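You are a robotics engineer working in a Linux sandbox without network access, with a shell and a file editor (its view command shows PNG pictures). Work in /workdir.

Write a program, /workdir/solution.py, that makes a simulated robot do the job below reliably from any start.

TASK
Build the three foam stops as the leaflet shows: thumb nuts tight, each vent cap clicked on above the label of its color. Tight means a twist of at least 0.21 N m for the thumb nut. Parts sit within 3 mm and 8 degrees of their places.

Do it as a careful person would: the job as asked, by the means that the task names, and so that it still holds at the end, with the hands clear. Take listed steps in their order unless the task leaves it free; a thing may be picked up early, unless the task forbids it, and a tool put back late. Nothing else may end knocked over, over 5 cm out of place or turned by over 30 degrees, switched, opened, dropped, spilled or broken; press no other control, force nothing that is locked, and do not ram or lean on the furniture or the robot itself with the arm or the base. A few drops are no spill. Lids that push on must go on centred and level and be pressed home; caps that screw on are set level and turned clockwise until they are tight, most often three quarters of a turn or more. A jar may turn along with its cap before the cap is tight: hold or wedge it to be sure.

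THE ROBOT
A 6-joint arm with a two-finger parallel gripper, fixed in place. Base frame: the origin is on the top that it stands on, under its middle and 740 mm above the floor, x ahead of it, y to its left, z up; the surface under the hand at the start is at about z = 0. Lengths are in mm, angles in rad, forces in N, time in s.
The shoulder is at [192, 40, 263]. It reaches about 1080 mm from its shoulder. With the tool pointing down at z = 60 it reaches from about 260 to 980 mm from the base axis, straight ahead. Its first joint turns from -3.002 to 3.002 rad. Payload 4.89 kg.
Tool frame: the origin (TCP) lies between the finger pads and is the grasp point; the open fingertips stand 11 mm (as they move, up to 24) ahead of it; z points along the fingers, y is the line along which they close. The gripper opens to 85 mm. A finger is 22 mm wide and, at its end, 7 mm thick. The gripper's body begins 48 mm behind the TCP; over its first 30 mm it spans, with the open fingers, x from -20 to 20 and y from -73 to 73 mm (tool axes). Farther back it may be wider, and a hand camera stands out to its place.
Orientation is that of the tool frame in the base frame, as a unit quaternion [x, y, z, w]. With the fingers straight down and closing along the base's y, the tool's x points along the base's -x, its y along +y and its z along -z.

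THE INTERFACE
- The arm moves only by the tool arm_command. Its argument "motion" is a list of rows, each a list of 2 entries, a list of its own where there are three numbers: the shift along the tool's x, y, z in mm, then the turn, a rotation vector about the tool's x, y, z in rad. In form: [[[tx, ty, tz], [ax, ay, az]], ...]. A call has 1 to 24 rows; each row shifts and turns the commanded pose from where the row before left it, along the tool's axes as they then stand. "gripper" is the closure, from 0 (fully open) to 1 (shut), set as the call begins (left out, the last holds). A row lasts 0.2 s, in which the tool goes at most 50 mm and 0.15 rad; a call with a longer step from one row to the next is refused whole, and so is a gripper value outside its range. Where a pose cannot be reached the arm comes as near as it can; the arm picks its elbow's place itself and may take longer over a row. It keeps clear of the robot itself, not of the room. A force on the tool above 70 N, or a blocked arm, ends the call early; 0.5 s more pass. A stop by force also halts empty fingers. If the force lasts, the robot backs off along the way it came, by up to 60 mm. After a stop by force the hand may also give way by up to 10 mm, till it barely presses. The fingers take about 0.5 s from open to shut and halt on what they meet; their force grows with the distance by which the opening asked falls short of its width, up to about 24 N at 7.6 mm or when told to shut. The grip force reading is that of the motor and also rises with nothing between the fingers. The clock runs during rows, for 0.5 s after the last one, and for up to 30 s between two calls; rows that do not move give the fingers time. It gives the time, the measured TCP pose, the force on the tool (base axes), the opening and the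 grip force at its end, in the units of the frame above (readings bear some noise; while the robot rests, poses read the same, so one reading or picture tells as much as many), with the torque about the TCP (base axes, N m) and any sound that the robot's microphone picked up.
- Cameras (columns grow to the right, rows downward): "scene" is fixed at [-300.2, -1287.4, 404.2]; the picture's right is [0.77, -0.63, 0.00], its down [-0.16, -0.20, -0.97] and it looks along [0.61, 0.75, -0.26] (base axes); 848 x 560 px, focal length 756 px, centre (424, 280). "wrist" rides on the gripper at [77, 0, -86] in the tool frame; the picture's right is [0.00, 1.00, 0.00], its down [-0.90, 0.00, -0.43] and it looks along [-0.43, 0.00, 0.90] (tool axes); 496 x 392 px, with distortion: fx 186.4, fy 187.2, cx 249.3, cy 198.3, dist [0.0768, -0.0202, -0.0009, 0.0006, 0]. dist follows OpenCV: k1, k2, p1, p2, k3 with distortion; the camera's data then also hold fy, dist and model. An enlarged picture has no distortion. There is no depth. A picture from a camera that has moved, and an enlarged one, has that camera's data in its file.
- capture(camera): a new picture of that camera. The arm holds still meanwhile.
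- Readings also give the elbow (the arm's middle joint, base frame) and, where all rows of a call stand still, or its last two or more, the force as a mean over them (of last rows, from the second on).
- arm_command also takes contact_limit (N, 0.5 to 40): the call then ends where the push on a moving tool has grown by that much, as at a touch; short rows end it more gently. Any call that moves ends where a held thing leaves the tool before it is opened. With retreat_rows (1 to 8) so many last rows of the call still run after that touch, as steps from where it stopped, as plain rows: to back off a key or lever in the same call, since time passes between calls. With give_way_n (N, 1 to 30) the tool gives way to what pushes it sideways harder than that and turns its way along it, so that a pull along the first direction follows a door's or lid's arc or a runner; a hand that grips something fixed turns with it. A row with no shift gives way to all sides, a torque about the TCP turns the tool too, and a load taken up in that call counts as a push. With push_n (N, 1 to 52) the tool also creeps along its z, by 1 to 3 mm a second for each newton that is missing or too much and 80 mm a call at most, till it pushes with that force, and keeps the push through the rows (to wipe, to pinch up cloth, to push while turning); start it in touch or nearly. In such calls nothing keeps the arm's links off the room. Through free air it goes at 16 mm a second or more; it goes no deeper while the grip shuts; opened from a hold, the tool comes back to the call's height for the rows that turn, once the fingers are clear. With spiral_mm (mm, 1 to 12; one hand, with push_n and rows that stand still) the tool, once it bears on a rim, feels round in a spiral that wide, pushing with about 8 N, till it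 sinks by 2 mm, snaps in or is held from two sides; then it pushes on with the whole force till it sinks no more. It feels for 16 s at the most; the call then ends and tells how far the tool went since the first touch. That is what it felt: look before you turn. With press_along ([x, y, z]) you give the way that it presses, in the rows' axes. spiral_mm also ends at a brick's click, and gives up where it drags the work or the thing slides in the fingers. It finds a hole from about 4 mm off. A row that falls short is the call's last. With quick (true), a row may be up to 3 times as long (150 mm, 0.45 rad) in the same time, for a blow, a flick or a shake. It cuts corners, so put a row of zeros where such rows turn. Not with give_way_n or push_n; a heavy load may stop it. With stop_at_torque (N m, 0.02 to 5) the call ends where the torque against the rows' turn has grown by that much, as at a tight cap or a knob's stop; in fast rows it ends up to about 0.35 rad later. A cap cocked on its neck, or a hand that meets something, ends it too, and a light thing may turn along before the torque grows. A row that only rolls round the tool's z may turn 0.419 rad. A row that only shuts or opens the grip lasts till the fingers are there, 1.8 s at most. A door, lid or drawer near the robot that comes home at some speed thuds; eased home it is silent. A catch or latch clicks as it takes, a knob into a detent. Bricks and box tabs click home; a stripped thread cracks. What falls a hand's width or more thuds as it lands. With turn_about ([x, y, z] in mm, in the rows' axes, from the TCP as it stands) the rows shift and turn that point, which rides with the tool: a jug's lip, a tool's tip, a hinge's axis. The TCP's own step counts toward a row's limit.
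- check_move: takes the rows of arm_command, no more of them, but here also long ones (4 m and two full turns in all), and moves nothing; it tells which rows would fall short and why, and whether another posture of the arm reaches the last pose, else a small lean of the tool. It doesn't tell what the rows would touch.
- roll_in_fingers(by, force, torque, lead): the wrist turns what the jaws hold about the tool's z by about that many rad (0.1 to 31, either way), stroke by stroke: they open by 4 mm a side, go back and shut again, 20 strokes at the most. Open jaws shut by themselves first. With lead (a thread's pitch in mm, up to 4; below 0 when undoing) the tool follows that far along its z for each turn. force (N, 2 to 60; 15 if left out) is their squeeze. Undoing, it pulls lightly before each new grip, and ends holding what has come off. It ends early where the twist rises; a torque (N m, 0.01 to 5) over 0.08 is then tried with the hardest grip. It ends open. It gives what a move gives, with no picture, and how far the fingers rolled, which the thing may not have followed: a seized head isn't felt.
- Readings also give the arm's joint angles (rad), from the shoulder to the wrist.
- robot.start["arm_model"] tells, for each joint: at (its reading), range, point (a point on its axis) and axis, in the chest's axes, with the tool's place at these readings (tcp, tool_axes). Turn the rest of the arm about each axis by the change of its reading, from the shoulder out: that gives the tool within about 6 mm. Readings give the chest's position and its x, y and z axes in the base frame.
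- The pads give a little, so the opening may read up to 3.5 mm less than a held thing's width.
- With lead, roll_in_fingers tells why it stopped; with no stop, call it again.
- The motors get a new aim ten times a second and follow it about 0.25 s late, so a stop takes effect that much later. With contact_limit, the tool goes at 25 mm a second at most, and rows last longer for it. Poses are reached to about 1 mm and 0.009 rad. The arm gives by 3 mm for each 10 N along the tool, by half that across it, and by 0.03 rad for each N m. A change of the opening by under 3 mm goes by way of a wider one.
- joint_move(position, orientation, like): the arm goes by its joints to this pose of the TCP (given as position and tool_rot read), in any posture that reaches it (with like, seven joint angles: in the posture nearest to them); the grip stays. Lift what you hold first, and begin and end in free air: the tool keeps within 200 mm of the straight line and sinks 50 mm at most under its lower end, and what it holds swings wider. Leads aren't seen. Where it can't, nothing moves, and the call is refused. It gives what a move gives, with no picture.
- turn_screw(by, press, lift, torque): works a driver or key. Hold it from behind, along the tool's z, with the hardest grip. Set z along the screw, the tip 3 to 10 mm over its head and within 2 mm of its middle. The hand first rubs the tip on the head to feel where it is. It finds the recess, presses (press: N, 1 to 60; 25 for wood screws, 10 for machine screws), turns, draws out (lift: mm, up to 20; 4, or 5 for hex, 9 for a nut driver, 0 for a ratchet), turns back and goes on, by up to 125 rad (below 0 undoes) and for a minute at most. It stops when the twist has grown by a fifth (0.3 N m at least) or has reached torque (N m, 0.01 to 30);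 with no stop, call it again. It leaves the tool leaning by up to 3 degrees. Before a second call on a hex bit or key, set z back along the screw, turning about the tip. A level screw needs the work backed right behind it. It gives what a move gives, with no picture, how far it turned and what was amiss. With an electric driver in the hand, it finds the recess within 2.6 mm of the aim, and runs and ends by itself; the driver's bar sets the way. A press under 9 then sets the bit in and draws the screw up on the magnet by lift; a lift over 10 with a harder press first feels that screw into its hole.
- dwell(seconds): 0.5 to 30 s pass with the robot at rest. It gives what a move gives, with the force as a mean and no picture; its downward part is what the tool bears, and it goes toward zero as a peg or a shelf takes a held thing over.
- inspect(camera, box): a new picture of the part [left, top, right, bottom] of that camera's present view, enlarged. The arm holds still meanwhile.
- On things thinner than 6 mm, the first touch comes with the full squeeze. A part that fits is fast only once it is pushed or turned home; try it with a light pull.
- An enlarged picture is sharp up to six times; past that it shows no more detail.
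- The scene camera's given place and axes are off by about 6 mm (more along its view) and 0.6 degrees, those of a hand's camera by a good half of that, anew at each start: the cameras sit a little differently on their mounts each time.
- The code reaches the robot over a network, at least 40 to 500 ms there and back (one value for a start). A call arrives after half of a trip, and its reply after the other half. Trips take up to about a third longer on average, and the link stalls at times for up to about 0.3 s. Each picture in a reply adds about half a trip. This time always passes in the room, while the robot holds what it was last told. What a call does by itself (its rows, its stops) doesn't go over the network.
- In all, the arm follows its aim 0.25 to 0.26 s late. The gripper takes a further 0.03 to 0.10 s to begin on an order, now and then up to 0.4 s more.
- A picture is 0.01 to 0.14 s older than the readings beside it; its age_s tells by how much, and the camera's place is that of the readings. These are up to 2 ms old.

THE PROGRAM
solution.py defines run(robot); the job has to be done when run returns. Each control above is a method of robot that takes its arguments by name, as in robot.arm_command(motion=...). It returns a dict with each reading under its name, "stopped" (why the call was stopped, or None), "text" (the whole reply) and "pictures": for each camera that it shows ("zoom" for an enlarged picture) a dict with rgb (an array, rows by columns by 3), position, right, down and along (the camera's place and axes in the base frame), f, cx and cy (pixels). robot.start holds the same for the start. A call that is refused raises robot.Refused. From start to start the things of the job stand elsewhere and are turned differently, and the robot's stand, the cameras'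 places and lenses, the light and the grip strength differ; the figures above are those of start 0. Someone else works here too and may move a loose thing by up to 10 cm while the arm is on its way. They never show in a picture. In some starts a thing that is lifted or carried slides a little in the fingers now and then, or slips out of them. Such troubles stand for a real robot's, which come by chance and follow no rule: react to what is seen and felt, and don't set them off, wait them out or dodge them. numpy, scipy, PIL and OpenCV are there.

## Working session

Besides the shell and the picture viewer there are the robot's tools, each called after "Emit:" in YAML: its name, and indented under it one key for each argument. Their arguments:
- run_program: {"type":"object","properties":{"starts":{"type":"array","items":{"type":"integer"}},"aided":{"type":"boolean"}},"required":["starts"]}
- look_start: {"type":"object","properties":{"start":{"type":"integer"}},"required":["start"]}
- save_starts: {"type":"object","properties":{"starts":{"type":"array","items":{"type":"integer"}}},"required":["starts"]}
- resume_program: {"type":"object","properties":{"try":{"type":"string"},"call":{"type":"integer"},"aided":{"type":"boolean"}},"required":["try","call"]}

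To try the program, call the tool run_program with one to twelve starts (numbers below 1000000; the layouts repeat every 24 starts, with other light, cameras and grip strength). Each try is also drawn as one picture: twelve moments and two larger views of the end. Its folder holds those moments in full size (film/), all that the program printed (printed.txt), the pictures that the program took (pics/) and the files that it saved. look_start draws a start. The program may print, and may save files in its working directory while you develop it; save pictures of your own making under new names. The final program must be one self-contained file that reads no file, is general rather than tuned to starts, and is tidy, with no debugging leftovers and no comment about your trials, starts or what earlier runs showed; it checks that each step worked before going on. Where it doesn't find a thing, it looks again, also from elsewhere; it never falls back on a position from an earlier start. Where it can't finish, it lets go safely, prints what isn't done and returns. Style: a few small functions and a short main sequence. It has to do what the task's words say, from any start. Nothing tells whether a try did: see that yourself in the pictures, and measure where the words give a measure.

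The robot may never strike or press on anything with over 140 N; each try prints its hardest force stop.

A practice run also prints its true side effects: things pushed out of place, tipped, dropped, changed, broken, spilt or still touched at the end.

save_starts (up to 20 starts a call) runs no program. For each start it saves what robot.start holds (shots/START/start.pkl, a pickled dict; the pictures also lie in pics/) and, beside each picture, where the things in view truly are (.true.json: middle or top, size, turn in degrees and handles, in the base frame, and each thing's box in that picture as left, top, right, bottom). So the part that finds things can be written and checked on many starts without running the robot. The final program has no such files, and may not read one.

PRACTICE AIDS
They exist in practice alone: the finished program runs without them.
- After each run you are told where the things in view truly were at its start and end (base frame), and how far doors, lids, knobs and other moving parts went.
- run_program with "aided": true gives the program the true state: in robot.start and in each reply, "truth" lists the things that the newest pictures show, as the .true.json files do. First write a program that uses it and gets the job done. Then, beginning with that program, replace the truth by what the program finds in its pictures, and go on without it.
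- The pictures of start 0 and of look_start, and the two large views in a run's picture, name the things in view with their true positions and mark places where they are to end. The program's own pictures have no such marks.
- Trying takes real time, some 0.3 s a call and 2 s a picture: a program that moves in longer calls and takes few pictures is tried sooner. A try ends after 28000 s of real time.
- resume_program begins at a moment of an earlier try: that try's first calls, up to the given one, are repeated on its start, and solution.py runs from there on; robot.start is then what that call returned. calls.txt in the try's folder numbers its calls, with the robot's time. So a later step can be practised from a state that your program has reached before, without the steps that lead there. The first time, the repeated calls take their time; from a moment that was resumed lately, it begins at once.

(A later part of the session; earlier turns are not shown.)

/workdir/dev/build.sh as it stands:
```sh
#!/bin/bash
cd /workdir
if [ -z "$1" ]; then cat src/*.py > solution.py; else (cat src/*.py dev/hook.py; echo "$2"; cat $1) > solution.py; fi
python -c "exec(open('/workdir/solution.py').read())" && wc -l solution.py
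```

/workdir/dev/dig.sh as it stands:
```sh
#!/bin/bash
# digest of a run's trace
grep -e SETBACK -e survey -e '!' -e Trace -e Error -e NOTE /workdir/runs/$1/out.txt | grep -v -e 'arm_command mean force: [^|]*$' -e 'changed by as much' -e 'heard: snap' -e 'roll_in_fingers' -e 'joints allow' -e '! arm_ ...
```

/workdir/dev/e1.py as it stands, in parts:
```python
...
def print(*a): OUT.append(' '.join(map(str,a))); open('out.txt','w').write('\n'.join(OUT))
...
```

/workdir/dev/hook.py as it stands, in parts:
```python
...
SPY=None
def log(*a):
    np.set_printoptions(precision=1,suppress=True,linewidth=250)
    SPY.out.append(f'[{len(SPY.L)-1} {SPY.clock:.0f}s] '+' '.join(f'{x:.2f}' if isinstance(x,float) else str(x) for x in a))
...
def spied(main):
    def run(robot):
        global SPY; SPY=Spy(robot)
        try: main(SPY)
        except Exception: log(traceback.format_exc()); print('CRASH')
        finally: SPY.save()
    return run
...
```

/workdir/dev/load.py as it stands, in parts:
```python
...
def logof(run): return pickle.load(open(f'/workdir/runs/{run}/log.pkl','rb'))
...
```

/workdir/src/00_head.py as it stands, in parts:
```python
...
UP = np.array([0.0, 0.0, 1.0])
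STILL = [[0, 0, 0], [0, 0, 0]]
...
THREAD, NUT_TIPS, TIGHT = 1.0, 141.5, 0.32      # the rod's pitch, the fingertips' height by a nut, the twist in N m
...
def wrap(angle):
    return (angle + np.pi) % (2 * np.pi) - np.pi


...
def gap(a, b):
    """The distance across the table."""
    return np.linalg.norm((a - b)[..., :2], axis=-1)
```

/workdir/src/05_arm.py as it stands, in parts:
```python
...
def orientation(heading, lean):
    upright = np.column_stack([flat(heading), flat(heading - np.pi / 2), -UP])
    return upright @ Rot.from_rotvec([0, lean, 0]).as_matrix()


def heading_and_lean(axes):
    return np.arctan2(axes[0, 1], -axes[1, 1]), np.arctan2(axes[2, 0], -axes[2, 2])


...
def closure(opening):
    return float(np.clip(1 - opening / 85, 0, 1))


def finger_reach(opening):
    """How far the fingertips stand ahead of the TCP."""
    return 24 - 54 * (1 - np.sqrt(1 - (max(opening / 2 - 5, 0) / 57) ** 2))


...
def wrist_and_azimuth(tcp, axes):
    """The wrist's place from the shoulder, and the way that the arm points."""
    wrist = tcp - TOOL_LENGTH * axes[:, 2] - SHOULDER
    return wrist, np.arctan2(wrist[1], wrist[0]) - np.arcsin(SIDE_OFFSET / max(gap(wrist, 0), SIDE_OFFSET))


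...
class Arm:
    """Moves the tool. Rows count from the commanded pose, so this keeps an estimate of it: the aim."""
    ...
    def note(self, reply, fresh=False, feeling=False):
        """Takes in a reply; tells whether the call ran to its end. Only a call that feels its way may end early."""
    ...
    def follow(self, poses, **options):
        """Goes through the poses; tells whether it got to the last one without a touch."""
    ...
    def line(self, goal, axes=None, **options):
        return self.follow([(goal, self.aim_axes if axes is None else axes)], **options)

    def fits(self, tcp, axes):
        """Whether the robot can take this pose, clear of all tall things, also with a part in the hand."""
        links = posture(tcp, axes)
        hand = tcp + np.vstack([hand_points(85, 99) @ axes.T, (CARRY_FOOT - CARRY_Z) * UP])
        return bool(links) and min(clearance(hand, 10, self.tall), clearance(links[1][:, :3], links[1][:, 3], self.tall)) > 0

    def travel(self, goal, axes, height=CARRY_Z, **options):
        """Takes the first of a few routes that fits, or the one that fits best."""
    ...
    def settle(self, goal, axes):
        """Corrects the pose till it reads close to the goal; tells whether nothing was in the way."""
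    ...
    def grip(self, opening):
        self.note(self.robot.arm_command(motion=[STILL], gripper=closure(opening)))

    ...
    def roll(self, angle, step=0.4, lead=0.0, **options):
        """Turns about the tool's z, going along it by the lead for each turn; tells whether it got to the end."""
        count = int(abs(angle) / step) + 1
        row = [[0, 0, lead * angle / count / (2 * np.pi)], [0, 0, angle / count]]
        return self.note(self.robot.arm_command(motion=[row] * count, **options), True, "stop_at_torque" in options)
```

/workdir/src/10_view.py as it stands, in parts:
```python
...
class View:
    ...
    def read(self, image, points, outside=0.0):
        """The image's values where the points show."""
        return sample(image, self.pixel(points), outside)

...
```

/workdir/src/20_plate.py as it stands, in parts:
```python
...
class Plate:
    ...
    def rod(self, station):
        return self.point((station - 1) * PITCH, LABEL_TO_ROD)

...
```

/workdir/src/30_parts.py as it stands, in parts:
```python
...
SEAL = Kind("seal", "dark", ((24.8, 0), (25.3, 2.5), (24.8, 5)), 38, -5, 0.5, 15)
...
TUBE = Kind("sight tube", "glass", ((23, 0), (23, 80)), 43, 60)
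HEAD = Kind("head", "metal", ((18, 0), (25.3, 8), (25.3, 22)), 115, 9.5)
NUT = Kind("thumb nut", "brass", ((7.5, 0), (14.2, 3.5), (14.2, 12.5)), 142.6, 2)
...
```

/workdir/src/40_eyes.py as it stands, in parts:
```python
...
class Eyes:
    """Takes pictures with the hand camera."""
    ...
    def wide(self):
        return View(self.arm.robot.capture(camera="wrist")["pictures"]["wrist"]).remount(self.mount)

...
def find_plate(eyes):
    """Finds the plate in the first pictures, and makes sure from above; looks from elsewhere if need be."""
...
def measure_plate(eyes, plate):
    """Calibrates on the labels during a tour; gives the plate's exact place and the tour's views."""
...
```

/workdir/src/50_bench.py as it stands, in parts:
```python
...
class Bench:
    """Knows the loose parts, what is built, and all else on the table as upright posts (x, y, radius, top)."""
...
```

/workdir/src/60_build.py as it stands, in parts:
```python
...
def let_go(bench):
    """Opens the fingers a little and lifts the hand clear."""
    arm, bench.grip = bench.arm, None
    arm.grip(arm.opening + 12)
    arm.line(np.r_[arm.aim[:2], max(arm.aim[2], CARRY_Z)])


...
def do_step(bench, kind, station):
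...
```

```bash
cd /workdir; grep -h heard runs/011_*/out.txt | sed 's/.*heard/heard/; s/\[.*//' | sort | uniq -c; cp dev/trace.py dev/trace_base.py; cat > dev/expT.py <<'E'
def nutyaw(b,s):
    t=[t['yaw'] for t in SPY.truth if t['name']=='thumb nut' and gap(np.array(t['centre']),b.plate.rod(s))<5]
    return t[0] if t else 999
def probe(b,s,n,step,tag):
    arm=b.arm; arm.grip(0); out=[]
    for i in range(n):
        r=arm.robot.arm_command(motion=[[[0,0,0],[0,0,step]]]+[STILL]*3); arm.note(r,True)
        out.append(f"{r['wrist_torque'][2]*100:.0f}/{nutyaw(b,s):.0f}")
    log('PROBE',tag,'gf',r['grasp_force'],' '.join(out)); arm.grip(41)
def tighten(bench,station):
    arm=bench.arm
    goal = bench.plate.rod(station) + (NUT_TIPS + finger_reach(2 * NUT.radius)) * UP
    headings = wrist_and_azimuth(goal, orientation(0.0, 0.0))[1] + np.pi + np.arange(2.6, -2.7, -0.2)
    stretches, _ = ndimage.label([arm.fits(goal, orientation(heading, 0.0)) for heading in headings])
    headings = headings[stretches == np.bincount(stretches)[1:].argmax() + 1]
    axes, stroke, free = orientation(headings[0], 0.0), np.ptp(headings), True
    arm.travel(goal + 30 * UP, axes, gripper=closure(2 * NUT.radius + 12))
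    start = arm.reply["joint angles"][-1]
    def back():
        arm.roll(start - arm.reply["joint angles"][-1]); arm.line(goal, axes, contact_limit=8); arm.settle(goal, axes)
    back(); bench.eyes.wide()
    for i in range(12):
        arm.grip(0); free = arm.roll(stroke, lead=THREAD, stop_at_torque=0.1); arm.grip(41); back()
        if not free: break
    log('PROBE after run-down',i,nutyaw(bench,station))
    if station==0:
        probe(bench,station,30,0.04,'A'); probe(bench,station,14,0.03,'B'); probe(bench,station,20,-0.03,'C')
    else:
        r=arm.robot.roll_in_fingers(by=3,force=60,torque=0.3,lead=1); arm.note(r,True,True); log('PROBE rif',nutyaw(bench,station),r['wrist_torque'],r['stopped'])
        arm.grip(41); back(); probe(bench,station,14,0.03,'B'); probe(bench,station,20,-0.03,'C')
    let_go(bench)
def run(robot):
    eyes=Eyes(Arm(robot)); bench = Bench(eyes, *measure_plate(eyes, find_plate(eyes)))
    for s in (0,1):
        for k in (SEAL,TUBE,HEAD,NUT): do_step(bench,k,s)
run=spied(run)
E
(sed '$d' dev/trace.py; cat dev/expT.py) > /tmp/h.py; dev/build.sh /tmp/h.py "DROPS={}"
```

```text
      6 heard: snap 
      1 heard: thud|stopped in row 10: the held thing left the tool; the commanded pose is now the measured one 
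      1 heard: thud|stopped in row 12: the held thing left the tool; the commanded pose is now the measured one 
1225 solution.py
```

Emit:
run_program:
  starts: [3,10,5]
  aided: true

```text
start 3: the program ran to its end; ended at 779 s after 441 calls; force stops 0; side effects: none; picture: runs/012_start3/film.png
truly, at the start (base frame, mm): chamber seal middle [749.0, -158.0, 18.0], turned -55.0 degrees; float middle [341.0, -136.0, 18.0], turned 37.0 degrees; sight tube middle [320.0, -238.0, 40.0], turned -70.0 degrees; chamber head middle [781.0, -375.0, 11.0], turned 52.0 degrees; chamber seal middle [790.0, -215.0, 18.0], turned -55.0 degrees; float middle [265.0, 169.0, 18.0], turned -158.0 degrees; sight tube middle [456.0, 300.0, 40.0], turned 48.0 degrees; chamber head middle [656.0, -122.0, 11.0], turned -86.0 degrees; chamber seal middle [830.0, -272.0, 18.0], turned -55.0 degrees; float middle [487.0, 123.0, 18.0], turned 16.0 degrees; sight tube middle [532.0, 4.0, 40.0], turned -146.0 degrees; chamber head middle [916.0, -211.0, 11.0], turned -34.0 degrees; thumb nut middle [590.0, -323.0, 7.0], turned -96.0 degrees; orange vent cap middle [423.0, 89.0, 10.0], turned -113.0 degrees; thumb nut middle [727.0, -52.0, 7.0], turned 46.0 degrees; green vent cap middle [514.0, -261.0, 10.0], turned -158.0 degrees
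truly, at the end (base frame, mm): chamber seal middle [430.0, -69.0, 40.0], turned -10.0 degrees; float middle [341.0, -136.0, 18.0], turned 37.0 degrees; sight tube middle [320.0, -238.0, 40.0], turned -70.0 degrees; chamber head middle [499.0, -137.0, 126.0], turned 52.0 degrees; chamber seal middle [499.0, -137.0, 41.0], turned -2.0 degrees; float middle [265.0, 169.0, 18.0], turned -158.0 degrees; sight tube middle [429.0, -68.0, 83.0], turned -4.0 degrees; chamber head middle [656.0, -122.0, 11.0], turned -86.0 degrees; chamber seal middle [830.0, -272.0, 18.0], turned -55.0 degrees; float middle [487.0, 123.0, 18.0], turned 16.0 degrees; sight tube middle [498.0, -137.0, 83.0], turned -160.0 degrees; chamber head middle [429.0, -68.0, 126.0], turned -43.0 degrees; thumb nut middle [429.0, -68.0, 143.0], turned -111.0 degrees; orange vent cap middle [423.0, 89.0, 10.0], turned -113.0 degrees; thumb nut middle [499.0, -138.0, 143.0], turned -43.0 degrees; green vent cap middle [514.0, -261.0, 10.0], turned -158.0 degrees
sight tube, foam stop 2: the fingers missed it

start 10: the program ran to its end; ended at 821 s after 428 calls; force stops 0; side effects: none; picture: runs/012_start10/film.png
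truly, at the start (base frame, mm): chamber seal middle [438.0, -152.0, 18.0], turned -141.0 degrees; float middle [771.0, 232.0, 18.0], turned 177.0 degrees; sight tube middle [791.0, 473.0, 40.0], turned 90.0 degrees; chamber head middle [241.0, -27.0, 11.0], turned 24.0 degrees; chamber seal middle [383.0, -197.0, 18.0], turned -141.0 degrees; float middle [745.0, 352.0, 18.0], turned -116.0 degrees; sight tube middle [659.0, 423.0, 40.0], turned 8.0 degrees; chamber head middle [268.0, 204.0, 11.0], turned 85.0 degrees; chamber seal middle [329.0, -241.0, 18.0], turned -141.0 degrees; float middle [866.0, 276.0, 18.0], turned 38.0 degrees; sight tube middle [680.0, 171.0, 40.0], turned 86.0 degrees; chamber head middle [200.0, -163.0, 11.0], turned -101.0 degrees; thumb nut middle [612.0, 109.0, 7.0], turned 135.0 degrees; orange vent cap middle [707.0, 105.0, 10.0], turned 34.0 degrees; thumb nut middle [351.0, -13.0, 7.0], turned 8.0 degrees; green vent cap middle [591.0, 316.0, 10.0], turned 173.0 degrees
truly, at the end (base frame, mm): chamber seal middle [498.0, 138.0, 41.0], turned 159.0 degrees; float middle [771.0, 232.0, 18.0], turned 177.0 degrees; sight tube middle [567.0, 207.0, 83.0], turned 75.0 degrees; chamber head middle [241.0, -27.0, 11.0], turned 24.0 degrees; chamber seal middle [383.0, -197.0, 18.0], turned -141.0 degrees; float middle [745.0, 352.0, 18.0], turned -116.0 degrees; sight tube middle [498.0, 138.0, 83.0], turned -12.0 degrees; chamber head middle [568.0, 207.0, 126.0], turned 78.0 degrees; chamber seal middle [567.0, 207.0, 41.0], turned -28.0 degrees; float middle [866.0, 276.0, 18.0], turned 38.0 degrees; sight tube middle [680.0, 171.0, 40.0], turned 86.0 degrees; chamber head middle [498.0, 138.0, 126.0], turned -64.0 degrees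; thumb nut middle [498.0, 138.0, 143.0], turned 112.0 degrees; orange vent cap middle [707.0, 105.0, 10.0], turned 34.0 degrees; thumb nut middle [351.0, -13.0, 7.0], turned 8.0 degrees; green vent cap middle [591.0, 316.0, 10.0], turned 173.0 degrees
sight tube, foam stop 2: the fingers missed it

start 5: the program ran to its end; ended at 643 s after 378 calls; force stops 0; side effects: none; picture: runs/012_start5/film.png
truly, at the start (base frame, mm): chamber seal middle [866.0, -275.0, 18.0], turned -49.0 degrees; float middle [326.0, -310.0, 18.0], turned 96.0 degrees; sight tube middle [261.0, -159.0, 40.0], turned -67.0 degrees; chamber head middle [427.0, -292.0, 11.0], turned 113.0 degrees; chamber seal middle [912.0, -328.0, 18.0], turned -49.0 degrees; float middle [394.0, 138.0, 18.0], turned -26.0 degrees; sight tube middle [596.0, -168.0, 40.0], turned -80.0 degrees; chamber head middle [537.0, -525.0, 11.0], turned 63.0 degrees; chamber seal middle [957.0, -381.0, 18.0], turned -49.0 degrees; float middle [359.0, -96.0, 18.0], turned -123.0 degrees; sight tube middle [488.0, -71.0, 40.0], turned -126.0 degrees; chamber head middle [730.0, -286.0, 11.0], turned -162.0 degrees; thumb nut middle [687.0, -145.0, 7.0], turned 104.0 degrees; orange vent cap middle [433.0, -97.0, 10.0], turned -33.0 degrees; thumb nut middle [536.0, -426.0, 7.0], turned -7.0 degrees; green vent cap middle [648.0, -204.0, 10.0], turned 133.0 degrees
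truly, at the end (base frame, mm): chamber seal middle [500.0, -210.0, 41.0], turned 72.0 degrees; float middle [326.0, -310.0, 18.0], turned 96.0 degrees; sight tube middle [261.0, -159.0, 40.0], turned -67.0 degrees; chamber head middle [427.0, -292.0, 11.0], turned 113.0 degrees; chamber seal middle [569.0, -279.0, 41.0], turned -117.0 degrees; float middle [394.0, 138.0, 18.0], turned -26.0 degrees; sight tube middle [500.0, -210.0, 83.0], turned -95.0 degrees; chamber head middle [500.0, -210.0, 126.0], turned 77.0 degrees; chamber seal middle [957.0, -381.0, 18.0], turned -49.0 degrees; float middle [359.0, -96.0, 18.0], turned -123.0 degrees; sight tube middle [569.0, -280.0, 83.0], turned -141.0 degrees; chamber head middle [570.0, -280.0, 126.0], turned -178.0 degrees; thumb nut middle [687.0, -145.0, 7.0], turned 104.0 degrees; orange vent cap middle [433.0, -97.0, 10.0], turned -33.0 degrees; thumb nut middle [569.0, -279.0, 143.0], turned -20.0 degrees; green vent cap middle [648.0, -204.0, 10.0], turned 133.0 degrees
```

```bash
cd /workdir; for s in 3 10 5; do echo $s; grep -h PROBE runs/012_start$s/out.txt | sed 's/^[^]]*] PROBE//'; done
```

```text
3
 after run-down 7 -88.00
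 A gf 43.80 6/-90 5/-92 13/-94 11/-97 11/-97 10/-98 -1/-98 5/-98 10/-99 25/-100 16/-102 21/-105 19/-106 26/-108 21/-110 37/-111 29/-113 30/-115 44/-117 34/-119 43/-121 33/-121 34/-121 24/-122 28/-122 23/-122 28/-122 16/-122 9/-122 4/-122
 B gf 44.00 -11/-122 4/-122 11/-122 23/-123 34/-123 34/-123 36/-124 21/-124 26/-124 35/-125 38/-125 39/-125 36/-125 28/-126
 C gf 43.60 -10/-125 0/-125 -8/-125 0/-125 -14/-125 -2/-125 -2/-125 4/-125 -23/-125 -26/-124 -36/-124 -38/-123 -34/-122 -40/-121 -32/-119 -23/-118 -34/-116 -24/-114 -27/-113 -24/-111
 after run-down 7 -28.00
 rif -45.00 [0.03, 0.0, -0.01] the twist at the wrist rose to the torque asked for
 B gf 44.10 25/-47 20/-48 31/-50 31/-51 30/-53 48/-55 27/-56 33/-57 30/-58 39/-58 21/-58 20/-59 21/-59 30/-59
 C gf 43.60 -14/-59 -8/-59 -14/-58 -15/-58 -2/-58 -12/-58 -2/-58 4/-58 -12/-58 -12/-57 -26/-57 -36/-56 -14/-54 -12/-53 -23/-51 -14/-49 -10/-47 -20/-46 -21/-44 -13/-43
10
 after run-down 7 999
 A gf 21.70 3/999 4/999 5/999 9/999 5/999 4/999 10/999 6/999 11/999 13/999 11/999 6/999 5/999 0/999 8/999 12/999 13/999 14/999 11/999 17/999 18/999 15/999 15/999 10/999 12/999 14/999 14/999 12/999 11/999 7/999
 B gf 21.60 10/999 5/999 0/999 8/999 8/999 19/999 20/999 25/999 19/999 17/999 11/999 19/999 18/999 17/999
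 C gf 21.50 -11/999 -9/999 1/999 -3/999 2/999 1/999 -8/999 -10/999 -13/999 -16/999 -16/999 -25/999 -12/999 -13/999 -10/999 -8/999 -5/999 -5/999 -7/999 -2/999
 after run-down 7 116.00
 rif 86.00 [0.02, -0.01, 0.01] the twist at the wrist rose to the torque asked for
 B gf 21.80 9/86 14/86 13/86 20/86 12/86 9/86 9/86 2/86 4/86 10/86 16/86 14/85 17/85 20/85
 C gf 21.30 -5/85 -4/85 -11/85 -17/85 -11/86 -15/88 -10/89 -18/91 -7/93 -12/95 -3/96 -10/98 -3/100 -5/102 -7/103 0/105 -3/107 -7/109 -6/110 -3/112
5
 after run-down 7 999
 A gf 25.10 18/999 13/999 14/999 18/999 18/999 21/999 25/999 14/999 17/999 19/999 18/999 10/999 18/999 16/999 6/999 6/999 -1/999 12/999 18/999 19/999 23/999 19/999 20/999 10/999 20/999 19/999 9/999 6/999 15/999 -1/999
 B gf 25.00 -1/999 3/999 7/999 19/999 27/999 24/999 22/999 23/999 18/999 26/999 19/999 24/999 10/999 18/999
 C gf 25.00 -10/999 -9/999 -12/999 -7/999 -4/999 -2/999 -2/999 -3/999 -4/999 -12/999 -18/999 -19/999 -21/999 -20/999 -20/999 -20/999 -16/999 -17/999 -17/999 -13/999
 after run-down 7 -11.00
 rif -26.00 [0.0, -0.02, 0.0] the twist at the wrist rose to the torque asked for
 B gf 25.00 18/-26 22/-27 16/-27 19/-27 19/-28 23/-28 22/-28 12/-28 10/-28 13/-28 9/-29 7/-29 8/-29 4/-29
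 C gf 24.40 -19/-28 -12/-28 -19/-27 -11/-27 -18/-27 -8/-26 -12/-26 -15/-26 -9/-26 -10/-25 -6/-25 -3/-25 -2/-25 0/-25 -5/-25 -11/-25 -13/-24 -17/-23 -11/-22 -13/-20
```

```bash
cd /workdir; cat > dev/a.py <<'E'
import sys; sys.path.insert(0,'dev')
from load import *
import glob
for run in sorted(glob.glob('runs/011*'))+sorted(glob.glob('runs/009*')):
    L=logof(run[5:]); gf=np.median([r['grasp_force'] for n,k,r in L if 27<r.get('opening',0)<30 and r['grasp_force']>5])
    out=[]
    for n,k,r in L:
        if (k.get('stop_at_torque') and (r['stopped'] or k['stop_at_torque']>0.2)) or n=='roll_in_fingers':
            t=[t['yaw'] for t in r.get('truth',[]) if t['name']=='thumb nut' and gap(np.array(t['centre']),np.array(r['position']))<5]
            if t and (not out or out[-1]!=t[0]): out.append(t[0])
    print(run,gf,*[int(o) for o in out])
    del L
E
python dev/a.py | cut -c1-300
```

```text
runs/011_start1 42.8 168 148 145 144 142 141 139 137 134 133 134 133 134
runs/011_start10 21.8
runs/011_start3 43.8 -90 -103 -110 -32 -46 -51 -52
runs/011_start4 44.8 141 125 121 120 -142 -167 -170 -173 -174 -176 -179 -180 -179
runs/011_start5 24.8
runs/011_start8 38.7
runs/009_start0 23.8 14 -40
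runs/009_start1 42.8 -107 -105 176
runs/009_start2 23.8 107 100 48 46 45
runs/009_start6 42.7 135 -45 111
runs/009_start7 22.7
runs/009_start9 39.75 -114 60 -136
```

```bash
cd /workdir; tail -3 runs/012_start10/calls.txt | cut -c1-200; cat > dev/expU.py <<'E'
def run(robot):
    arm=Arm(robot); eyes=Eyes(arm); eyes.wide()
    def nut(): return min([t for t in SPY.truth if t['name']=='thumb nut'],key=lambda t:gap(np.array(t['centre']),arm.tcp))
    def yaw(): return int(nut()['yaw'])
    rod=np.array([498.4,137.8,0]); log('PROBE',nut(),arm.tcp)
    goal=rod+(NUT_TIPS+finger_reach(28.4))*UP
    axes=orientation(wrist_and_azimuth(goal, orientation(0.0, 0.0))[1] + np.pi+2.0,0.0)
    arm.grip(41); arm.line(goal+30*UP,axes)
    def home(dz=0,op=41,ax=None):
        ax=axes if ax is None else ax
        arm.grip(op); arm.line(goal+dz*UP,ax); arm.settle(goal+dz*UP,ax)
    def loosen():
        for i in range(5):
            if wrap(np.radians(yaw()-112))>-0.05: break
            home(); arm.grip(0); arm.roll(-0.6,step=0.4)
        home(); arm.grip(0); arm.roll(float(wrap(np.radians(yaw()-112))),step=0.2); home()
    def trial(tag,f,n=3):
        loosen(); ys=[yaw()]
        for i in range(n):
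            try: f(); ys.append(f"{yaw()}({arm.reply['wrist_torque'][2]})")
            except Exception as e: ys.append(repr(e)[:80])
            arm.grip(41)
        log('PROBE',tag,*ys)
    def plain(angle,step,dz=0,**k):
        def f(): home(dz); arm.grip(0); arm.roll(angle,step=step,**k)
        return f
    def top():
        home(14); arm.grip(12); arm.line(goal+6*UP,contact_limit=5); arm.note(robot.arm_command(motion=[STILL]*3+[[[0,0,0],[0,0,0.1]]]*12,push_n=50),True,True)
        log('top',arm.reply['ft_force'],arm.tcp)
    def rif():
        home(); arm.note(robot.roll_in_fingers(by=3,force=60,torque=0.6,lead=1),True,True); log(arm.reply['stopped'])
    def tilted(rx,ry):
        def f():
            home(); ax=axes@Rot.from_rotvec([rx,ry,0]).as_matrix(); c=rod+145*UP; off=axes.T@(goal-c)
            arm.line(c+ax@off,ax); arm.grip(0)
            arm.follow([(c+Rot.from_rotvec(-a*UP).apply(ax@off),Rot.from_rotvec(-a*UP).as_matrix()@ax) for a in np.arange(0.14,2,0.14)])
        return f
    def side(d):
        def f():
            home(); arm.grip(0)
            arm.follow([(goal+Rot.from_rotvec(-a*UP).apply(axes@d),Rot.from_rotvec(-a*UP).as_matrix()@axes) for a in np.arange(0,2,0.14)]); log('side',arm.reply['ft_force'])
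        return f
    EXP
    home(40)
run=spied(run)
E
cat > /tmp/exp.txt <<'E'
trial('slow',plain(1.15,0.05)); trial('medium',plain(3,0.15)); trial('fast',plain(4,0.41)); trial('quick',plain(4,0.449,quick=True)); trial('deep fast',plain(4,0.41,-3.5)); trial('rif',rif); trial('tilt x',tilted(0.12,0)); trial('tilt y',tilted(0,0.2)); trial('side y',side(np.array([0,2.5,0]))); trial('side x',side(np.array([1.5,0,0]))); trial('top',top)
E
cat > dev/mk.sh <<'E'
#!/bin/bash
python - <<'P'
s=open('/workdir/dev/expU.py').read().replace('EXP',open('/tmp/exp.txt').read().strip()); open('/tmp/h.py','w').write(s)
P
/workdir/dev/build.sh /tmp/h.py ""
E
chmod +x dev/mk.sh; dev/mk.sh
```

```text
426 818.8 s arm_command
427 819.9 s arm_command
428 820.9 s arm_command
1187 solution.py
```

Emit:
resume_program:
  try: "012_start10"
  call: 428
  aided: true

```text
start 10: the program ran to its end; ended at 798 s after 0 calls; force stops 1, the hardest at 70 N; side effects: none; picture: runs/013_start10/film.png
truly, at the start (base frame, mm): chamber seal middle [438.0, -152.0, 18.0], turned -141.0 degrees; float middle [771.0, 232.0, 18.0], turned 177.0 degrees; sight tube middle [791.0, 473.0, 40.0], turned 90.0 degrees; chamber head middle [241.0, -27.0, 11.0], turned 24.0 degrees; chamber seal middle [383.0, -197.0, 18.0], turned -141.0 degrees; float middle [745.0, 352.0, 18.0], turned -116.0 degrees; sight tube middle [659.0, 423.0, 40.0], turned 8.0 degrees; chamber head middle [268.0, 204.0, 11.0], turned 85.0 degrees; chamber seal middle [329.0, -241.0, 18.0], turned -141.0 degrees; float middle [866.0, 276.0, 18.0], turned 38.0 degrees; sight tube middle [680.0, 171.0, 40.0], turned 86.0 degrees; chamber head middle [200.0, -163.0, 11.0], turned -101.0 degrees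; thumb nut middle [612.0, 109.0, 7.0], turned 135.0 degrees; orange vent cap middle [707.0, 105.0, 10.0], turned 34.0 degrees; thumb nut middle [351.0, -13.0, 7.0], turned 8.0 degrees; green vent cap middle [591.0, 316.0, 10.0], turned 173.0 degrees
truly, at the end (base frame, mm): chamber seal middle [500.0, 136.0, 48.0], turned 166.0 degrees; float middle [771.0, 232.0, 18.0], turned 177.0 degrees; sight tube middle [567.0, 208.0, 83.0], turned 75.0 degrees; chamber head middle [241.0, -27.0, 11.0], turned 24.0 degrees; chamber seal middle [383.0, -196.0, 18.0], turned -141.0 degrees; float middle [745.0, 352.0, 18.0], turned -116.0 degrees; sight tube middle [497.0, 139.0, 93.0], turned -11.0 degrees; chamber head middle [568.0, 207.0, 126.0], turned 78.0 degrees; chamber seal middle [567.0, 207.0, 41.0], turned -28.0 degrees; float middle [866.0, 276.0, 18.0], turned 38.0 degrees; sight tube middle [680.0, 171.0, 40.0], turned 86.0 degrees; chamber head middle [199.0, -161.0, 11.0], turned -102.0 degrees; thumb nut middle [612.0, 109.0, 7.0], turned 135.0 degrees; orange vent cap middle [707.0, 105.0, 10.0], turned 34.0 degrees; thumb nut middle [351.0, -13.0, 7.0], turned 8.0 degrees; green vent cap middle [591.0, 316.0, 10.0], turned 173.0 degrees
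CRASH
```

```bash
cd /workdir; grep -h -e PROBE -e Error -e ' top' -e ' side' -e heard -e twist runs/013*/out.txt | sed 's/^[^]]*] PROBE//' | cut -c1-200
```

```text
KeyError: 'wrist'
```

```bash
cd /workdir; python - <<'E'
s=open('dev/expU.py').read()
a=s.index("def run(robot):"); b=s.index("    def home(")
s='''def tighten(bench,station): pass
def run(robot):
    arm=Arm(robot); eyes=Eyes(arm); bench = Bench(eyes, *measure_plate(eyes, find_plate(eyes)))
    listed=[np.array(t['centre']) for t in robot.start['truth'] if t['name']=='thumb nut']
    for k in (SEAL,TUBE,HEAD): do_step(bench,k,1)
    bench.loose=[p for p in bench.loose if p.kind!=NUT or any(gap(p.middle,c)<10 for c in listed)]
    do_step(bench,NUT,1); eyes.wide()
    def nut(): return min([t for t in SPY.truth if t['name']=='thumb nut'],key=lambda t:gap(np.array(t['centre']),arm.tcp))
    y0=nut()['yaw']
    def yaw(): return int(round(np.degrees(wrap(np.radians(y0-nut()['yaw'])))))
    rod=bench.plate.rod(1); log('PROBE',nut(),arm.tcp)
    goal=rod+(NUT_TIPS+finger_reach(28.4))*UP
    axes=orientation(wrist_and_azimuth(goal, orientation(0.0, 0.0))[1] + np.pi+2.4,0.0)
    arm.grip(41); arm.line(goal+30*UP,axes)
'''+s[b:]
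a=s.index("    def loosen"); b=s.index("    def trial")
s=s[:a]+'''    for i in range(8):
        home(); arm.grip(0); arm.roll(12*np.pi/8,lead=1); arm.grip(41); arm.roll(-12*np.pi/8)
    log('PROBE run down',yaw(),nut()['centre'])
    def loosen():
        for i in range(5):
            if yaw()<8: break
            home(); arm.grip(0); arm.roll(-float(np.radians(yaw()))-0.1,step=0.4)
'''+s[b:]
s=s.replace("        arm.grip(op); arm.line(goal+dz*UP,ax);","        arm.grip(op); back=wrap(heading_and_lean(ax)[0]-heading_and_lean(arm.axes)[0]-2.5)+2.5\n        if back>1: arm.roll(-float(back))\n        arm.line(goal+dz*UP,ax);")
open('dev/expU.py','w').write(s)
E
dev/mk.sh
```

```text
1197 solution.py
```

Emit:
run_program:
  starts: [10,5]
  aided: true

```text
start 10: the program ran to its end; ended at 428 s after 252 calls; force stops 0; side effects: fs nut0 is still touched; picture: runs/014_start10/film.png
truly, at the start (base frame, mm): chamber seal middle [438.0, -152.0, 18.0], turned -141.0 degrees; float middle [771.0, 232.0, 18.0], turned 177.0 degrees; sight tube middle [791.0, 473.0, 40.0], turned 90.0 degrees; chamber head middle [241.0, -27.0, 11.0], turned 24.0 degrees; chamber seal middle [383.0, -197.0, 18.0], turned -141.0 degrees; float middle [745.0, 352.0, 18.0], turned -116.0 degrees; sight tube middle [659.0, 423.0, 40.0], turned 8.0 degrees; chamber head middle [268.0, 204.0, 11.0], turned 85.0 degrees; chamber seal middle [329.0, -241.0, 18.0], turned -141.0 degrees; float middle [866.0, 276.0, 18.0], turned 38.0 degrees; sight tube middle [680.0, 171.0, 40.0], turned 86.0 degrees; chamber head middle [200.0, -163.0, 11.0], turned -101.0 degrees; thumb nut middle [612.0, 109.0, 7.0], turned 135.0 degrees; orange vent cap middle [707.0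, 105.0, 10.0], turned 34.0 degrees; thumb nut middle [351.0, -13.0, 7.0], turned 8.0 degrees; green vent cap middle [591.0, 316.0, 10.0], turned 173.0 degrees
truly, at the end (base frame, mm): chamber seal middle [438.0, -152.0, 18.0], turned -141.0 degrees; float middle [771.0, 232.0, 18.0], turned 177.0 degrees; sight tube middle [498.0, 138.0, 83.0], turned 67.0 degrees; chamber head middle [241.0, -27.0, 11.0], turned 24.0 degrees; chamber seal middle [384.0, -197.0, 18.0], turned -141.0 degrees; float middle [745.0, 352.0, 18.0], turned -116.0 degrees; sight tube middle [659.0, 423.0, 40.0], turned 8.0 degrees; chamber head middle [499.0, 138.0, 126.0], turned 71.0 degrees; chamber seal middle [499.0, 138.0, 40.0], turned -58.0 degrees; float middle [866.0, 276.0, 18.0], turned 38.0 degrees; sight tube middle [680.0, 171.0, 40.0], turned 86.0 degrees; chamber head middle [200.0, -163.0, 11.0], turned -101.0 degrees; thumb nut middle [498.0, 138.0, 143.0], turned 82.0 degrees; orange vent cap middle [707.0, 105.0, 10.0], turned 34.0 degrees; thumb nut middle [351.0, -13.0, 7.0], turned 8.0 degrees; green vent cap middle [591.0, 316.0, 10.0], turned 173.0 degrees
CRASH

start 5: the program ran to its end; ended at 391 s after 238 calls; force stops 0; side effects: fs nut1 is still touched; picture: runs/014_start5/film.png
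truly, at the start (base frame, mm): chamber seal middle [866.0, -275.0, 18.0], turned -49.0 degrees; float middle [326.0, -310.0, 18.0], turned 96.0 degrees; sight tube middle [261.0, -159.0, 40.0], turned -67.0 degrees; chamber head middle [427.0, -292.0, 11.0], turned 113.0 degrees; chamber seal middle [912.0, -328.0, 18.0], turned -49.0 degrees; float middle [394.0, 138.0, 18.0], turned -26.0 degrees; sight tube middle [596.0, -168.0, 40.0], turned -80.0 degrees; chamber head middle [537.0, -525.0, 11.0], turned 63.0 degrees; chamber seal middle [957.0, -381.0, 18.0], turned -49.0 degrees; float middle [359.0, -96.0, 18.0], turned -123.0 degrees; sight tube middle [488.0, -71.0, 40.0], turned -126.0 degrees; chamber head middle [730.0, -286.0, 11.0], turned -162.0 degrees; thumb nut middle [687.0, -145.0, 7.0], turned 104.0 degrees; orange vent cap middle [433.0, -97.0, 10.0], turned -33.0 degrees; thumb nut middle [536.0, -426.0, 7.0], turned -7.0 degrees; green vent cap middle [648.0, -204.0, 10.0], turned 133.0 degrees
truly, at the end (base frame, mm): chamber seal middle [569.0, -279.0, 40.0], turned 71.0 degrees; float middle [326.0, -310.0, 18.0], turned 96.0 degrees; sight tube middle [261.0, -159.0, 40.0], turned -67.0 degrees; chamber head middle [427.0, -292.0, 11.0], turned 113.0 degrees; chamber seal middle [912.0, -328.0, 18.0], turned -49.0 degrees; float middle [394.0, 138.0, 18.0], turned -26.0 degrees; sight tube middle [569.0, -279.0, 83.0], turned -95.0 degrees; chamber head middle [569.0, -279.0, 126.0], turned 77.0 degrees; chamber seal middle [957.0, -381.0, 18.0], turned -49.0 degrees; float middle [359.0, -96.0, 18.0], turned -123.0 degrees; sight tube middle [488.0, -71.0, 40.0], turned -126.0 degrees; chamber head middle [730.0, -286.0, 11.0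], turned -162.0 degrees; thumb nut middle [687.0, -145.0, 7.0], turned 104.0 degrees; orange vent cap middle [433.0, -97.0, 10.0], turned -33.0 degrees; thumb nut middle [569.0, -279.0, 143.0], turned -38.0 degrees; green vent cap middle [648.0, -204.0, 10.0], turned 133.0 degrees
CRASH
```

```bash
cd /workdir; grep -h -e PROBE -e Error -e '] top' -e '] side' -e heard -e '] the' runs/014*/out.txt | sed 's/^[^]]*] PROBE//' | cut -c1-200
```

```text
 {'name': 'thumb nut', 'centre': [498.0, 138.0, 149.0], 'size': [29.0, 29.0, 13.0], 'yaw': 120.0, 'tilt': 0, 'foot_top_z': [143.0, 156.0]} [497.8 137.6 226.3]
 run down -3 [498.0, 138.0, 143.0]
 slow -3 25(0.31) 27(0.28) 28(0.28)
 medium -5 27(0.07) 27(0.08) 28(0.13)
 fast -4 36(0.18) 39(0.3) 40(0.29)
 {'name': 'thumb nut', 'centre': [569.0, -279.0, 149.0], 'size': [29.0, 29.0, 13.0], 'yaw': 1.0, 'tilt': 0, 'foot_top_z': [143.0, 156.0]} [ 568.4 -278.5  223.6]
 run down 2 [569.0, -279.0, 143.0]
 slow 2 28(0.13) 29(0.13) 30(0.16)
 medium 6 29(0.32) 30(0.35) 31(0.25)
 fast 6 35(0.1) 38(0.11) 39(0.18)
```

```bash
cd /workdir; tail -2 runs/014_start5/out.txt | cut -c1-200; cat > /tmp/exp.txt <<'E'
def jerks(steps,top):
        def f():
            home(); arm.grip(0); felt=[]
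            for st in steps:
                arm.roll(st,step=0.415); felt.append(arm.reply['wrist_torque'][2])
                if felt[-1]>top: break
            log('PROBE   ',[int(100*x) for x in felt],yaw())
        return f
    for i in range(5): trial('grow',jerks(np.minimum(0.1+0.05*np.arange(12),0.41),0.35),1)
    for i in range(3): trial('grow2',jerks([0.2,0.2,0.2,0.3,0.3,0.41,0.82,1.23],0.35),1)
    trial('fast',plain(4,0.41),4)
E
dev/mk.sh
```

```text
<run_path>.Setback: a pose was out of reach

1207 solution.py
```

Emit:
run_program:
  starts: [10,4]
  aided: true

```text
start 10: the program ran to its end; ended at 493 s after 270 calls; force stops 0; side effects: none; picture: runs/015_start10/film.png
truly, at the start (base frame, mm): chamber seal middle [438.0, -152.0, 18.0], turned -141.0 degrees; float middle [771.0, 232.0, 18.0], turned 177.0 degrees; sight tube middle [791.0, 473.0, 40.0], turned 90.0 degrees; chamber head middle [241.0, -27.0, 11.0], turned 24.0 degrees; chamber seal middle [383.0, -197.0, 18.0], turned -141.0 degrees; float middle [745.0, 352.0, 18.0], turned -116.0 degrees; sight tube middle [659.0, 423.0, 40.0], turned 8.0 degrees; chamber head middle [268.0, 204.0, 11.0], turned 85.0 degrees; chamber seal middle [329.0, -241.0, 18.0], turned -141.0 degrees; float middle [866.0, 276.0, 18.0], turned 38.0 degrees; sight tube middle [680.0, 171.0, 40.0], turned 86.0 degrees; chamber head middle [200.0, -163.0, 11.0], turned -101.0 degrees; thumb nut middle [612.0, 109.0, 7.0], turned 135.0 degrees; orange vent cap middle [707.0, 105.0, 10.0], turned 34.0 degrees; thumb nut middle [351.0, -13.0, 7.0], turned 8.0 degrees; green vent cap middle [591.0, 316.0, 10.0], turned 173.0 degrees
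truly, at the end (base frame, mm): chamber seal middle [438.0, -152.0, 18.0], turned -141.0 degrees; float middle [771.0, 232.0, 18.0], turned 177.0 degrees; sight tube middle [498.0, 138.0, 83.0], turned 67.0 degrees; chamber head middle [241.0, -27.0, 11.0], turned 24.0 degrees; chamber seal middle [384.0, -197.0, 18.0], turned -141.0 degrees; float middle [745.0, 352.0, 18.0], turned -116.0 degrees; sight tube middle [659.0, 423.0, 40.0], turned 8.0 degrees; chamber head middle [498.0, 138.0, 126.0], turned 47.0 degrees; chamber seal middle [499.0, 139.0, 41.0], turned -58.0 degrees; float middle [866.0, 276.0, 18.0], turned 38.0 degrees; sight tube middle [680.0, 171.0, 40.0], turned 86.0 degrees; chamber head middle [200.0, -163.0, 11.0], turned -101.0 degrees; thumb nut middle [498.0, 138.0, 143.0], turned 98.0 degrees; orange vent cap middle [707.0, 105.0, 10.0], turned 34.0 degrees; thumb nut middle [351.0, -13.0, 7.0], turned 8.0 degrees; green vent cap middle [591.0, 316.0, 10.0], turned 173.0 degrees
head, foam stop 2: the fingers missed it
CRASH

start 4: the program ran to its end; ended at 314 s after 194 calls; force stops 0; side effects: fs nut0 is still touched; picture: runs/015_start4/film.png
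truly, at the start (base frame, mm): chamber seal middle [886.0, -248.0, 18.0], turned -43.0 degrees; float middle [445.0, -398.0, 18.0], turned 138.0 degrees; sight tube middle [397.0, -345.0, 40.0], turned -56.0 degrees; chamber head middle [696.0, -184.0, 11.0], turned -89.0 degrees; chamber seal middle [937.0, -296.0, 18.0], turned -43.0 degrees; float middle [420.0, -39.0, 18.0], turned -67.0 degrees; sight tube middle [323.0, -172.0, 40.0], turned 173.0 degrees; chamber head middle [776.0, -363.0, 11.0], turned -45.0 degrees; chamber seal middle [988.0, -344.0, 18.0], turned -43.0 degrees; float middle [372.0, 62.0, 18.0], turned -60.0 degrees; sight tube middle [541.0, -108.0, 40.0], turned 145.0 degrees; chamber head middle [581.0, -574.0, 11.0], turned -113.0 degrees; thumb nut middle [521.0, -427.0, 7.0], turned 139.0 degrees; orange vent cap middle [385.0, -416.0, 10.0], turned 58.0 degrees; thumb nut middle [657.0, -118.0, 7.0], turned -110.0 degrees; green vent cap middle [615.0, -93.0, 10.0], turned 80.0 degrees
truly, at the end (base frame, mm): chamber seal middle [886.0, -248.0, 18.0], turned -43.0 degrees; float middle [445.0, -398.0, 18.0], turned 138.0 degrees; sight tube middle [397.0, -345.0, 40.0], turned -56.0 degrees; chamber head middle [696.0, -184.0, 11.0], turned -89.0 degrees; chamber seal middle [570.0, -279.0, 41.0], turned -125.0 degrees; float middle [420.0, -39.0, 18.0], turned -67.0 degrees; sight tube middle [569.0, -280.0, 83.0], turned -171.0 degrees; chamber head middle [570.0, -279.0, 126.0], turned -53.0 degrees; chamber seal middle [989.0, -344.0, 18.0], turned -43.0 degrees; float middle [372.0, 62.0, 18.0], turned -60.0 degrees; sight tube middle [541.0, -108.0, 40.0], turned 145.0 degrees; chamber head middle [581.0, -574.0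, 11.0], turned -113.0 degrees; thumb nut middle [569.0, -279.0, 143.0], turned 148.0 degrees; orange vent cap middle [385.0, -416.0, 10.0], turned 58.0 degrees; thumb nut middle [657.0, -118.0, 7.0], turned -110.0 degrees; green vent cap middle [615.0, -93.0, 10.0], turned 80.0 degrees
CRASH
```

```bash
cd /workdir; grep -h -e PROBE -e Error -e heard runs/015*/out.txt | sed 's/^[^]]*] PROBE//' | grep -v -e '^ grow' -e name | cut -c1-200
```

```text
 run down -3 [498.0, 138.0, 143.0]
    [12, 16, 25, 23, -6, 14, 20, 23, 9, 10, 16, 28] 30
    [16, 14, 25, 20, -5, 14, 21, 25, 3, 10, 16, 28] 30
 run down 5 [569.0, -279.0, 143.0]
    [14, 21, 42] 31
    [8, 12, 32, 41] 37
```

```bash
cd /workdir; grep -h -e '!' runs/015_start4/out.txt runs/015_start10/out.txt runs/014_start5/out.txt | grep reach | cut -c1-260; dev/dig.sh 015_start10 | head; grep -B6 -A3 'missed' runs/015_start10/out.txt | cut -c1-170; grep -B5 'missed' runs/012_start3/out.txt | cut -c1-170
```

```text
[194 314s]    ! arm_command out of reach, approached as far as the arm can: row 2 (row 2: joint 6 at its end (1 is at the shoulder); short by 2.0 mm and 0.07 rad) [-3.8 -3.4  0.2]
[270 493s]    ! arm_command out of reach, approached as far as the arm can: row 1 (row 1: joint 6 at its end (1 is at the shoulder); short by 1.0 mm and 0.349 rad) [-0.7 -0.2  0.3]
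[238 390s]    ! arm_command out of reach, approached as far as the arm can: row 2 (row 2: joint 6 at its end (1 is at the shoulder); short by 1.0 mm and 0.122 rad) [ 0.6 -1.2 -0.1]
[270 493s] ! (row 1: joint 6 at its end (1 is at the shoulder); short by 1.0 mm and 0.349 rad) [-0.7 -0.2 0.3]
[270 493s] Traceback (most recent call last):
[243 411s]    in hand true-est [ 0.1  0.5 -0.2] tilt 0
[244 416s]    sink over -0.20 [0.2 0.  0.1]
[248 420s]    sink over 0.20 [ 0.1 -0.1  0. ]
[250 422s] == sight tube 1 [532.4   4.3  40.7] [165.   0.] [142.   0.] short 0.00
[252 426s]    fit [-1.  -0.4  0. ] 0.99 true-est [ 0.6  0.1 -0.7] tilt 0
[258 433s]    SETBACK pick the fingers missed it
```

```bash
cd /workdir; for s in 1 4 8; do echo "-- $s"; dev/dig.sh 011_start$s | grep -v -e 'torque grew' -e 'come tight' | cut -c1-190; done; grep -B4 'met something' runs/011_start8/out.txt | cut -c1-200; grep -A2 '== head 2' runs/011_start8/out.txt | tail -3 | cut -c1-200
```

```text
-- 1
[35 69s] survey 11 views 18 of 18 []
[150 310s] ! stopped in row 8: the held thing left the tool
[150 310s] SETBACK carry stopped in row 8: the held thing left the tool
[177 371s] survey 11 views 11 of 11 [('sight tube', [181.0, -195.0, 24.0], [1.0, 0.0, 0.0])]
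[185 418s] NOTE posture sight tube 3 [ 181.4 -195.9 23. ] [-9.9 -1.5 0. ] 0.71 true-est [ 0.6 -0.1 0. ] tilt 90
[185 418s] NOTE right sight tube [ 181.4 -195.9 23. ] [-9.9 -1.5 0. ] [ 0. 0. 15.2] upright at -35.57 [-172. 54.] down -35.57
[198 449s] NOTE set down [ -2.7 -467.2 41.1] [ 0. -0. 10.]
[204 466s] ! (row 8: the arm would meet the robot's body; short by 25.0 mm and 0.017 rad) [ 0.5 -0.8 0.3]
[204 466s] NOTE posture sight tube 2 [ 5.7 -464.6 23. ] [6.9 7.2 0. ] 0.70 true-est [ 0.3 -0.4 0. ] tilt 90
[204 466s] NOTE right sight tube [ 5.7 -464.6 23. ] [6.9 7.2 0. ] [ 0. 0. 15.2] upright at 61.35 [ 46. -29.] down 61.35
[212 482s] ! (row 5: the arm would meet the robot's body; short by 14.0 mm and 0.0 rad) [ 0.2 -0.1 -0.8]
[212 482s] SETBACK carry a pose was out of reach
[213 484s] ! (row 1: the arm would meet the robot's body; short by 16.0 mm and 0.0 rad) [-0.9 0.6 -0.2]
[213 484s] SETBACK carry a pose was out of reach
[217 499s] ! (row 14: the arm would meet the robot's body; short by 13.0 mm and 0.052 rad) [0.4 0.1 0. ]
[239 550s] survey 10 views 11 of 11 [('sight tube', [8.0, -462.0, 24.0], [0.7, 0.7, 0.0])]
[245 598s] ! (row 10: the arm would meet the robot's body; short by 9.0 mm and 0.017 rad) [0. 0.2 0.3]
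[245 598s] NOTE posture sight tube 2 [ 8. -463.1 23. ] [6.9 7.2 0. ] 0.79 true-est [-0. -0.9 0. ] tilt 90
[245 598s] NOTE right sight tube [ 8. -463.1 23. ] [6.9 7.2 0. ] [ 0. 0. 15.2] upright at 61.35 [ 46. -29.] down 61.35
[246 604s] ! (row 22: the arm would meet the robot's body; short by 7.0 mm and 0.052 rad) [ 1.2 0.2 -0.3]
[246 604s] SETBACK pick a pose was out of reach
[272 662s] survey 11 views 11 of 11 [('sight tube', [8.0, -464.0, 24.0], [0.7, 0.7, 0.0])]
[278 708s] ! (row 8: the arm would meet the robot's body; short by 13.0 mm and 0.035 rad) [-0.4 0.2 0.6]
[278 708s] NOTE posture sight tube 2 [ 7.9 -463.2 23. ] [6.9 7.3 0. ] 0.81 true-est [ 0.1 -0.8 0. ] tilt 90
[278 708s] NOTE right sight tube [ 7.9 -463.2 23. ] [6.9 7.3 0. ] [ 0. 0. 15.2] upright at 61.35 [ 47. -29.] down 61.35
[289 737s] NOTE set down [ -2.7 -467.2 41.1] [-0. -0. 10.]
[295 754s] ! (row 8: the arm would meet the robot's body; short by 22.0 mm and 0.017 rad) [ 0.4 0.2 -0.4]
[295 754s] NOTE posture sight tube 2 [ -2.4 -466.5 40. ] [ 0. -0. 10.] 0.52 true-est [-0.6 -0.5 0. ] tilt 180
[297 760s] SETBACK pick it is not where it was
[324 819s] survey 11 views 11 of 11 [('sight tube', [196.0, -286.0, 41.0], [0.0, 0.0, 1.0])]
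[332 866s] NOTE posture sight tube 3 [ 196.7 -286. 40. ] [ 0. -0. 10.] 0.96 -
[414 1007s] ! stopped in row 6: the held thing left the tool
[414 1007s] SETBACK carry stopped in row 6: the held thing left the tool
[440 1064s] survey 11 views 6 of 6 [('thumb nut', [199.0, -888.0, 7.0], [0.0, 0.0, 1.0])]
[446 1100s] NOTE posture thumb nut 3 [ 199.8 -888. 6.2] [-0. -0. 10.] 0.89 true-est [ 0.2 -1. 0.8] tilt 0
-- 4
[38 67s] survey 12 views 18 of 18 []
[57 122s] ! the tool went since the first touch: [0.7, 0.0, -5.9]|stopped in row 4: it sank and bears again, or is held from two sides
[116 218s] SETBACK pick the fingers missed it
[145 279s] survey 12 views 14 of 14 [('float', [335.0, -29.0, 19.0], [0.0, 0.0, 1.0])]
[153 309s] NOTE posture float 3 [335.4 -30.3 18. ] [ 0. 0. 10.] 0.87 true-est [-0.4 1.3 0. ] tilt 0
[253 471s] ! heard: thud|stopped in row 12: the held thing left the tool
[253 471s] SETBACK carry stopped in row 12: the held thing left the tool
[263 492s] NOTE fell_into_place False true-est [-69.7 69.6 -0.6] tilt 0
[290 550s] survey 12 views 8 of 8 [('head', [622.0, -224.0, 12.0], [0.0, 0.0, 1.0])]
[298 599s] NOTE posture head 3 [ 622.6 -224.9 11. ] [-0. 0. 10.] 0.81 true-est [-0.6 -0.1 0. ] tilt 0
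[306 615s] ! heard: thud|stopped in row 10: the held thing left the tool
[306 615s] SETBACK carry stopped in row 10: the held thing left the tool
[335 679s] survey 12 views 8 of 8 [('head', [580.0, -578.0, 12.0], [0.0, 0.0, 1.0])]
[343 727s] NOTE posture head 3 [ 579.3 -577.7 11. ] [-0. 0. 10.] 0.87 true-est [-0.3 0.7 0. ] tilt 0
-- 8
[39 74s] survey 12 views 18 of 18 []
[220 422s] SETBACK pick the fingers met something beside it
[249 492s] survey 12 views 7 of 7 [('head', [995.0, -250.0, 11.0], [0.0, 0.0, 1.0])]
[256 538s] NOTE posture head 3 [ 997.3 -250.6 11. ] [ 0. 0. 10.] 0.64 true-est [-0.3 0.6 0. ] tilt 0
[260 546s] SETBACK pick the fingers met something beside it
[290 622s] survey 12 views 7 of 7 [('head', [996.0, -251.0, 11.0], [0.0, 0.0, 1.0])]
[297 673s] NOTE posture head 3 [ 997.3 -250.6 11. ] [ 0. 0. 10.] 0.68 true-est [-0.3 0.6 0. ] tilt 0
[301 682s] SETBACK pick the fingers met something beside it
[331 756s] survey 12 views 7 of 7 [('head', [996.0, -252.0, 11.0], [0.0, 0.0, 1.0])]
[338 807s] NOTE posture head 3 [ 997.2 -250.6 11. ] [ 0. 0. 10.] 0.61 true-est [-0.2 0.6 0. ] tilt 0
[213 408s]    sink over 2.50 [-0.1  0.1  1.3]
[215 410s] == head 2 [ 995.5 -250.4   10.9] [-38.  17.] [135.  17.] short 0.00
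[218 419s]    fit [2.  0.3 0. ] 0.74 true-est [-0.5  0.2  0.1] tilt 0
[220 422s]    ! arm_command stopped in row 1: the force on the tool changed by as much as was asked; the commanded pose now lies on the row's line, as far along as the tool got [ 0.3 -0.5 -0.1]
[220 422s]    SETBACK pick the fingers met something beside it
--
[256 538s]    NOTE posture head 3 [ 997.3 -250.6   11. ] [ 0.  0. 10.] 0.64 true-est [-0.3  0.6  0. ] tilt 0
[256 538s] == head 2 [ 997.3 -250.6   11. ] [-38.  17.] [135.  17.] short 0.00
[258 543s]    fit [0.  0.4 0. ] 0.71 true-est [-0.3  0.1  0. ] tilt 0
[260 546s]    ! arm_command stopped in row 1: the force on the tool changed by as much as was asked; the commanded pose now lies on the row's line, as far along as the tool got [-0.5 -0.6 -0.3]
[260 546s]    SETBACK pick the fingers met something beside it
--
[297 673s]    NOTE posture head 3 [ 997.3 -250.6   11. ] [ 0.  0. 10.] 0.68 true-est [-0.3  0.6  0. ] tilt 0
[297 673s] == head 2 [ 997.3 -250.6   11. ] [-38.  17.] [135.  17.] short 0.00
[299 678s]    fit [0.2 0.2 0. ] 0.71 true-est [-0.5  0.4  0. ] tilt 0
[301 682s]    ! arm_command stopped in row 1: the force on the tool changed by as much as was asked; the commanded pose now lies on the row's line, as far along as the tool got [ 0.2  1.1 -0.1]
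[301 682s]    SETBACK pick the fingers met something beside it
[338 807s] == head 2 [ 997.2 -250.6   11. ] [-38.  17.] [135.  17.] short 0.00
[340 812s]    fit [0.3 0.5 0. ] 0.72 true-est [-0.5  0.1  0. ] tilt 0
[344 818s]    held [ 0.3 -0.  -0.3] opening 49.00
```

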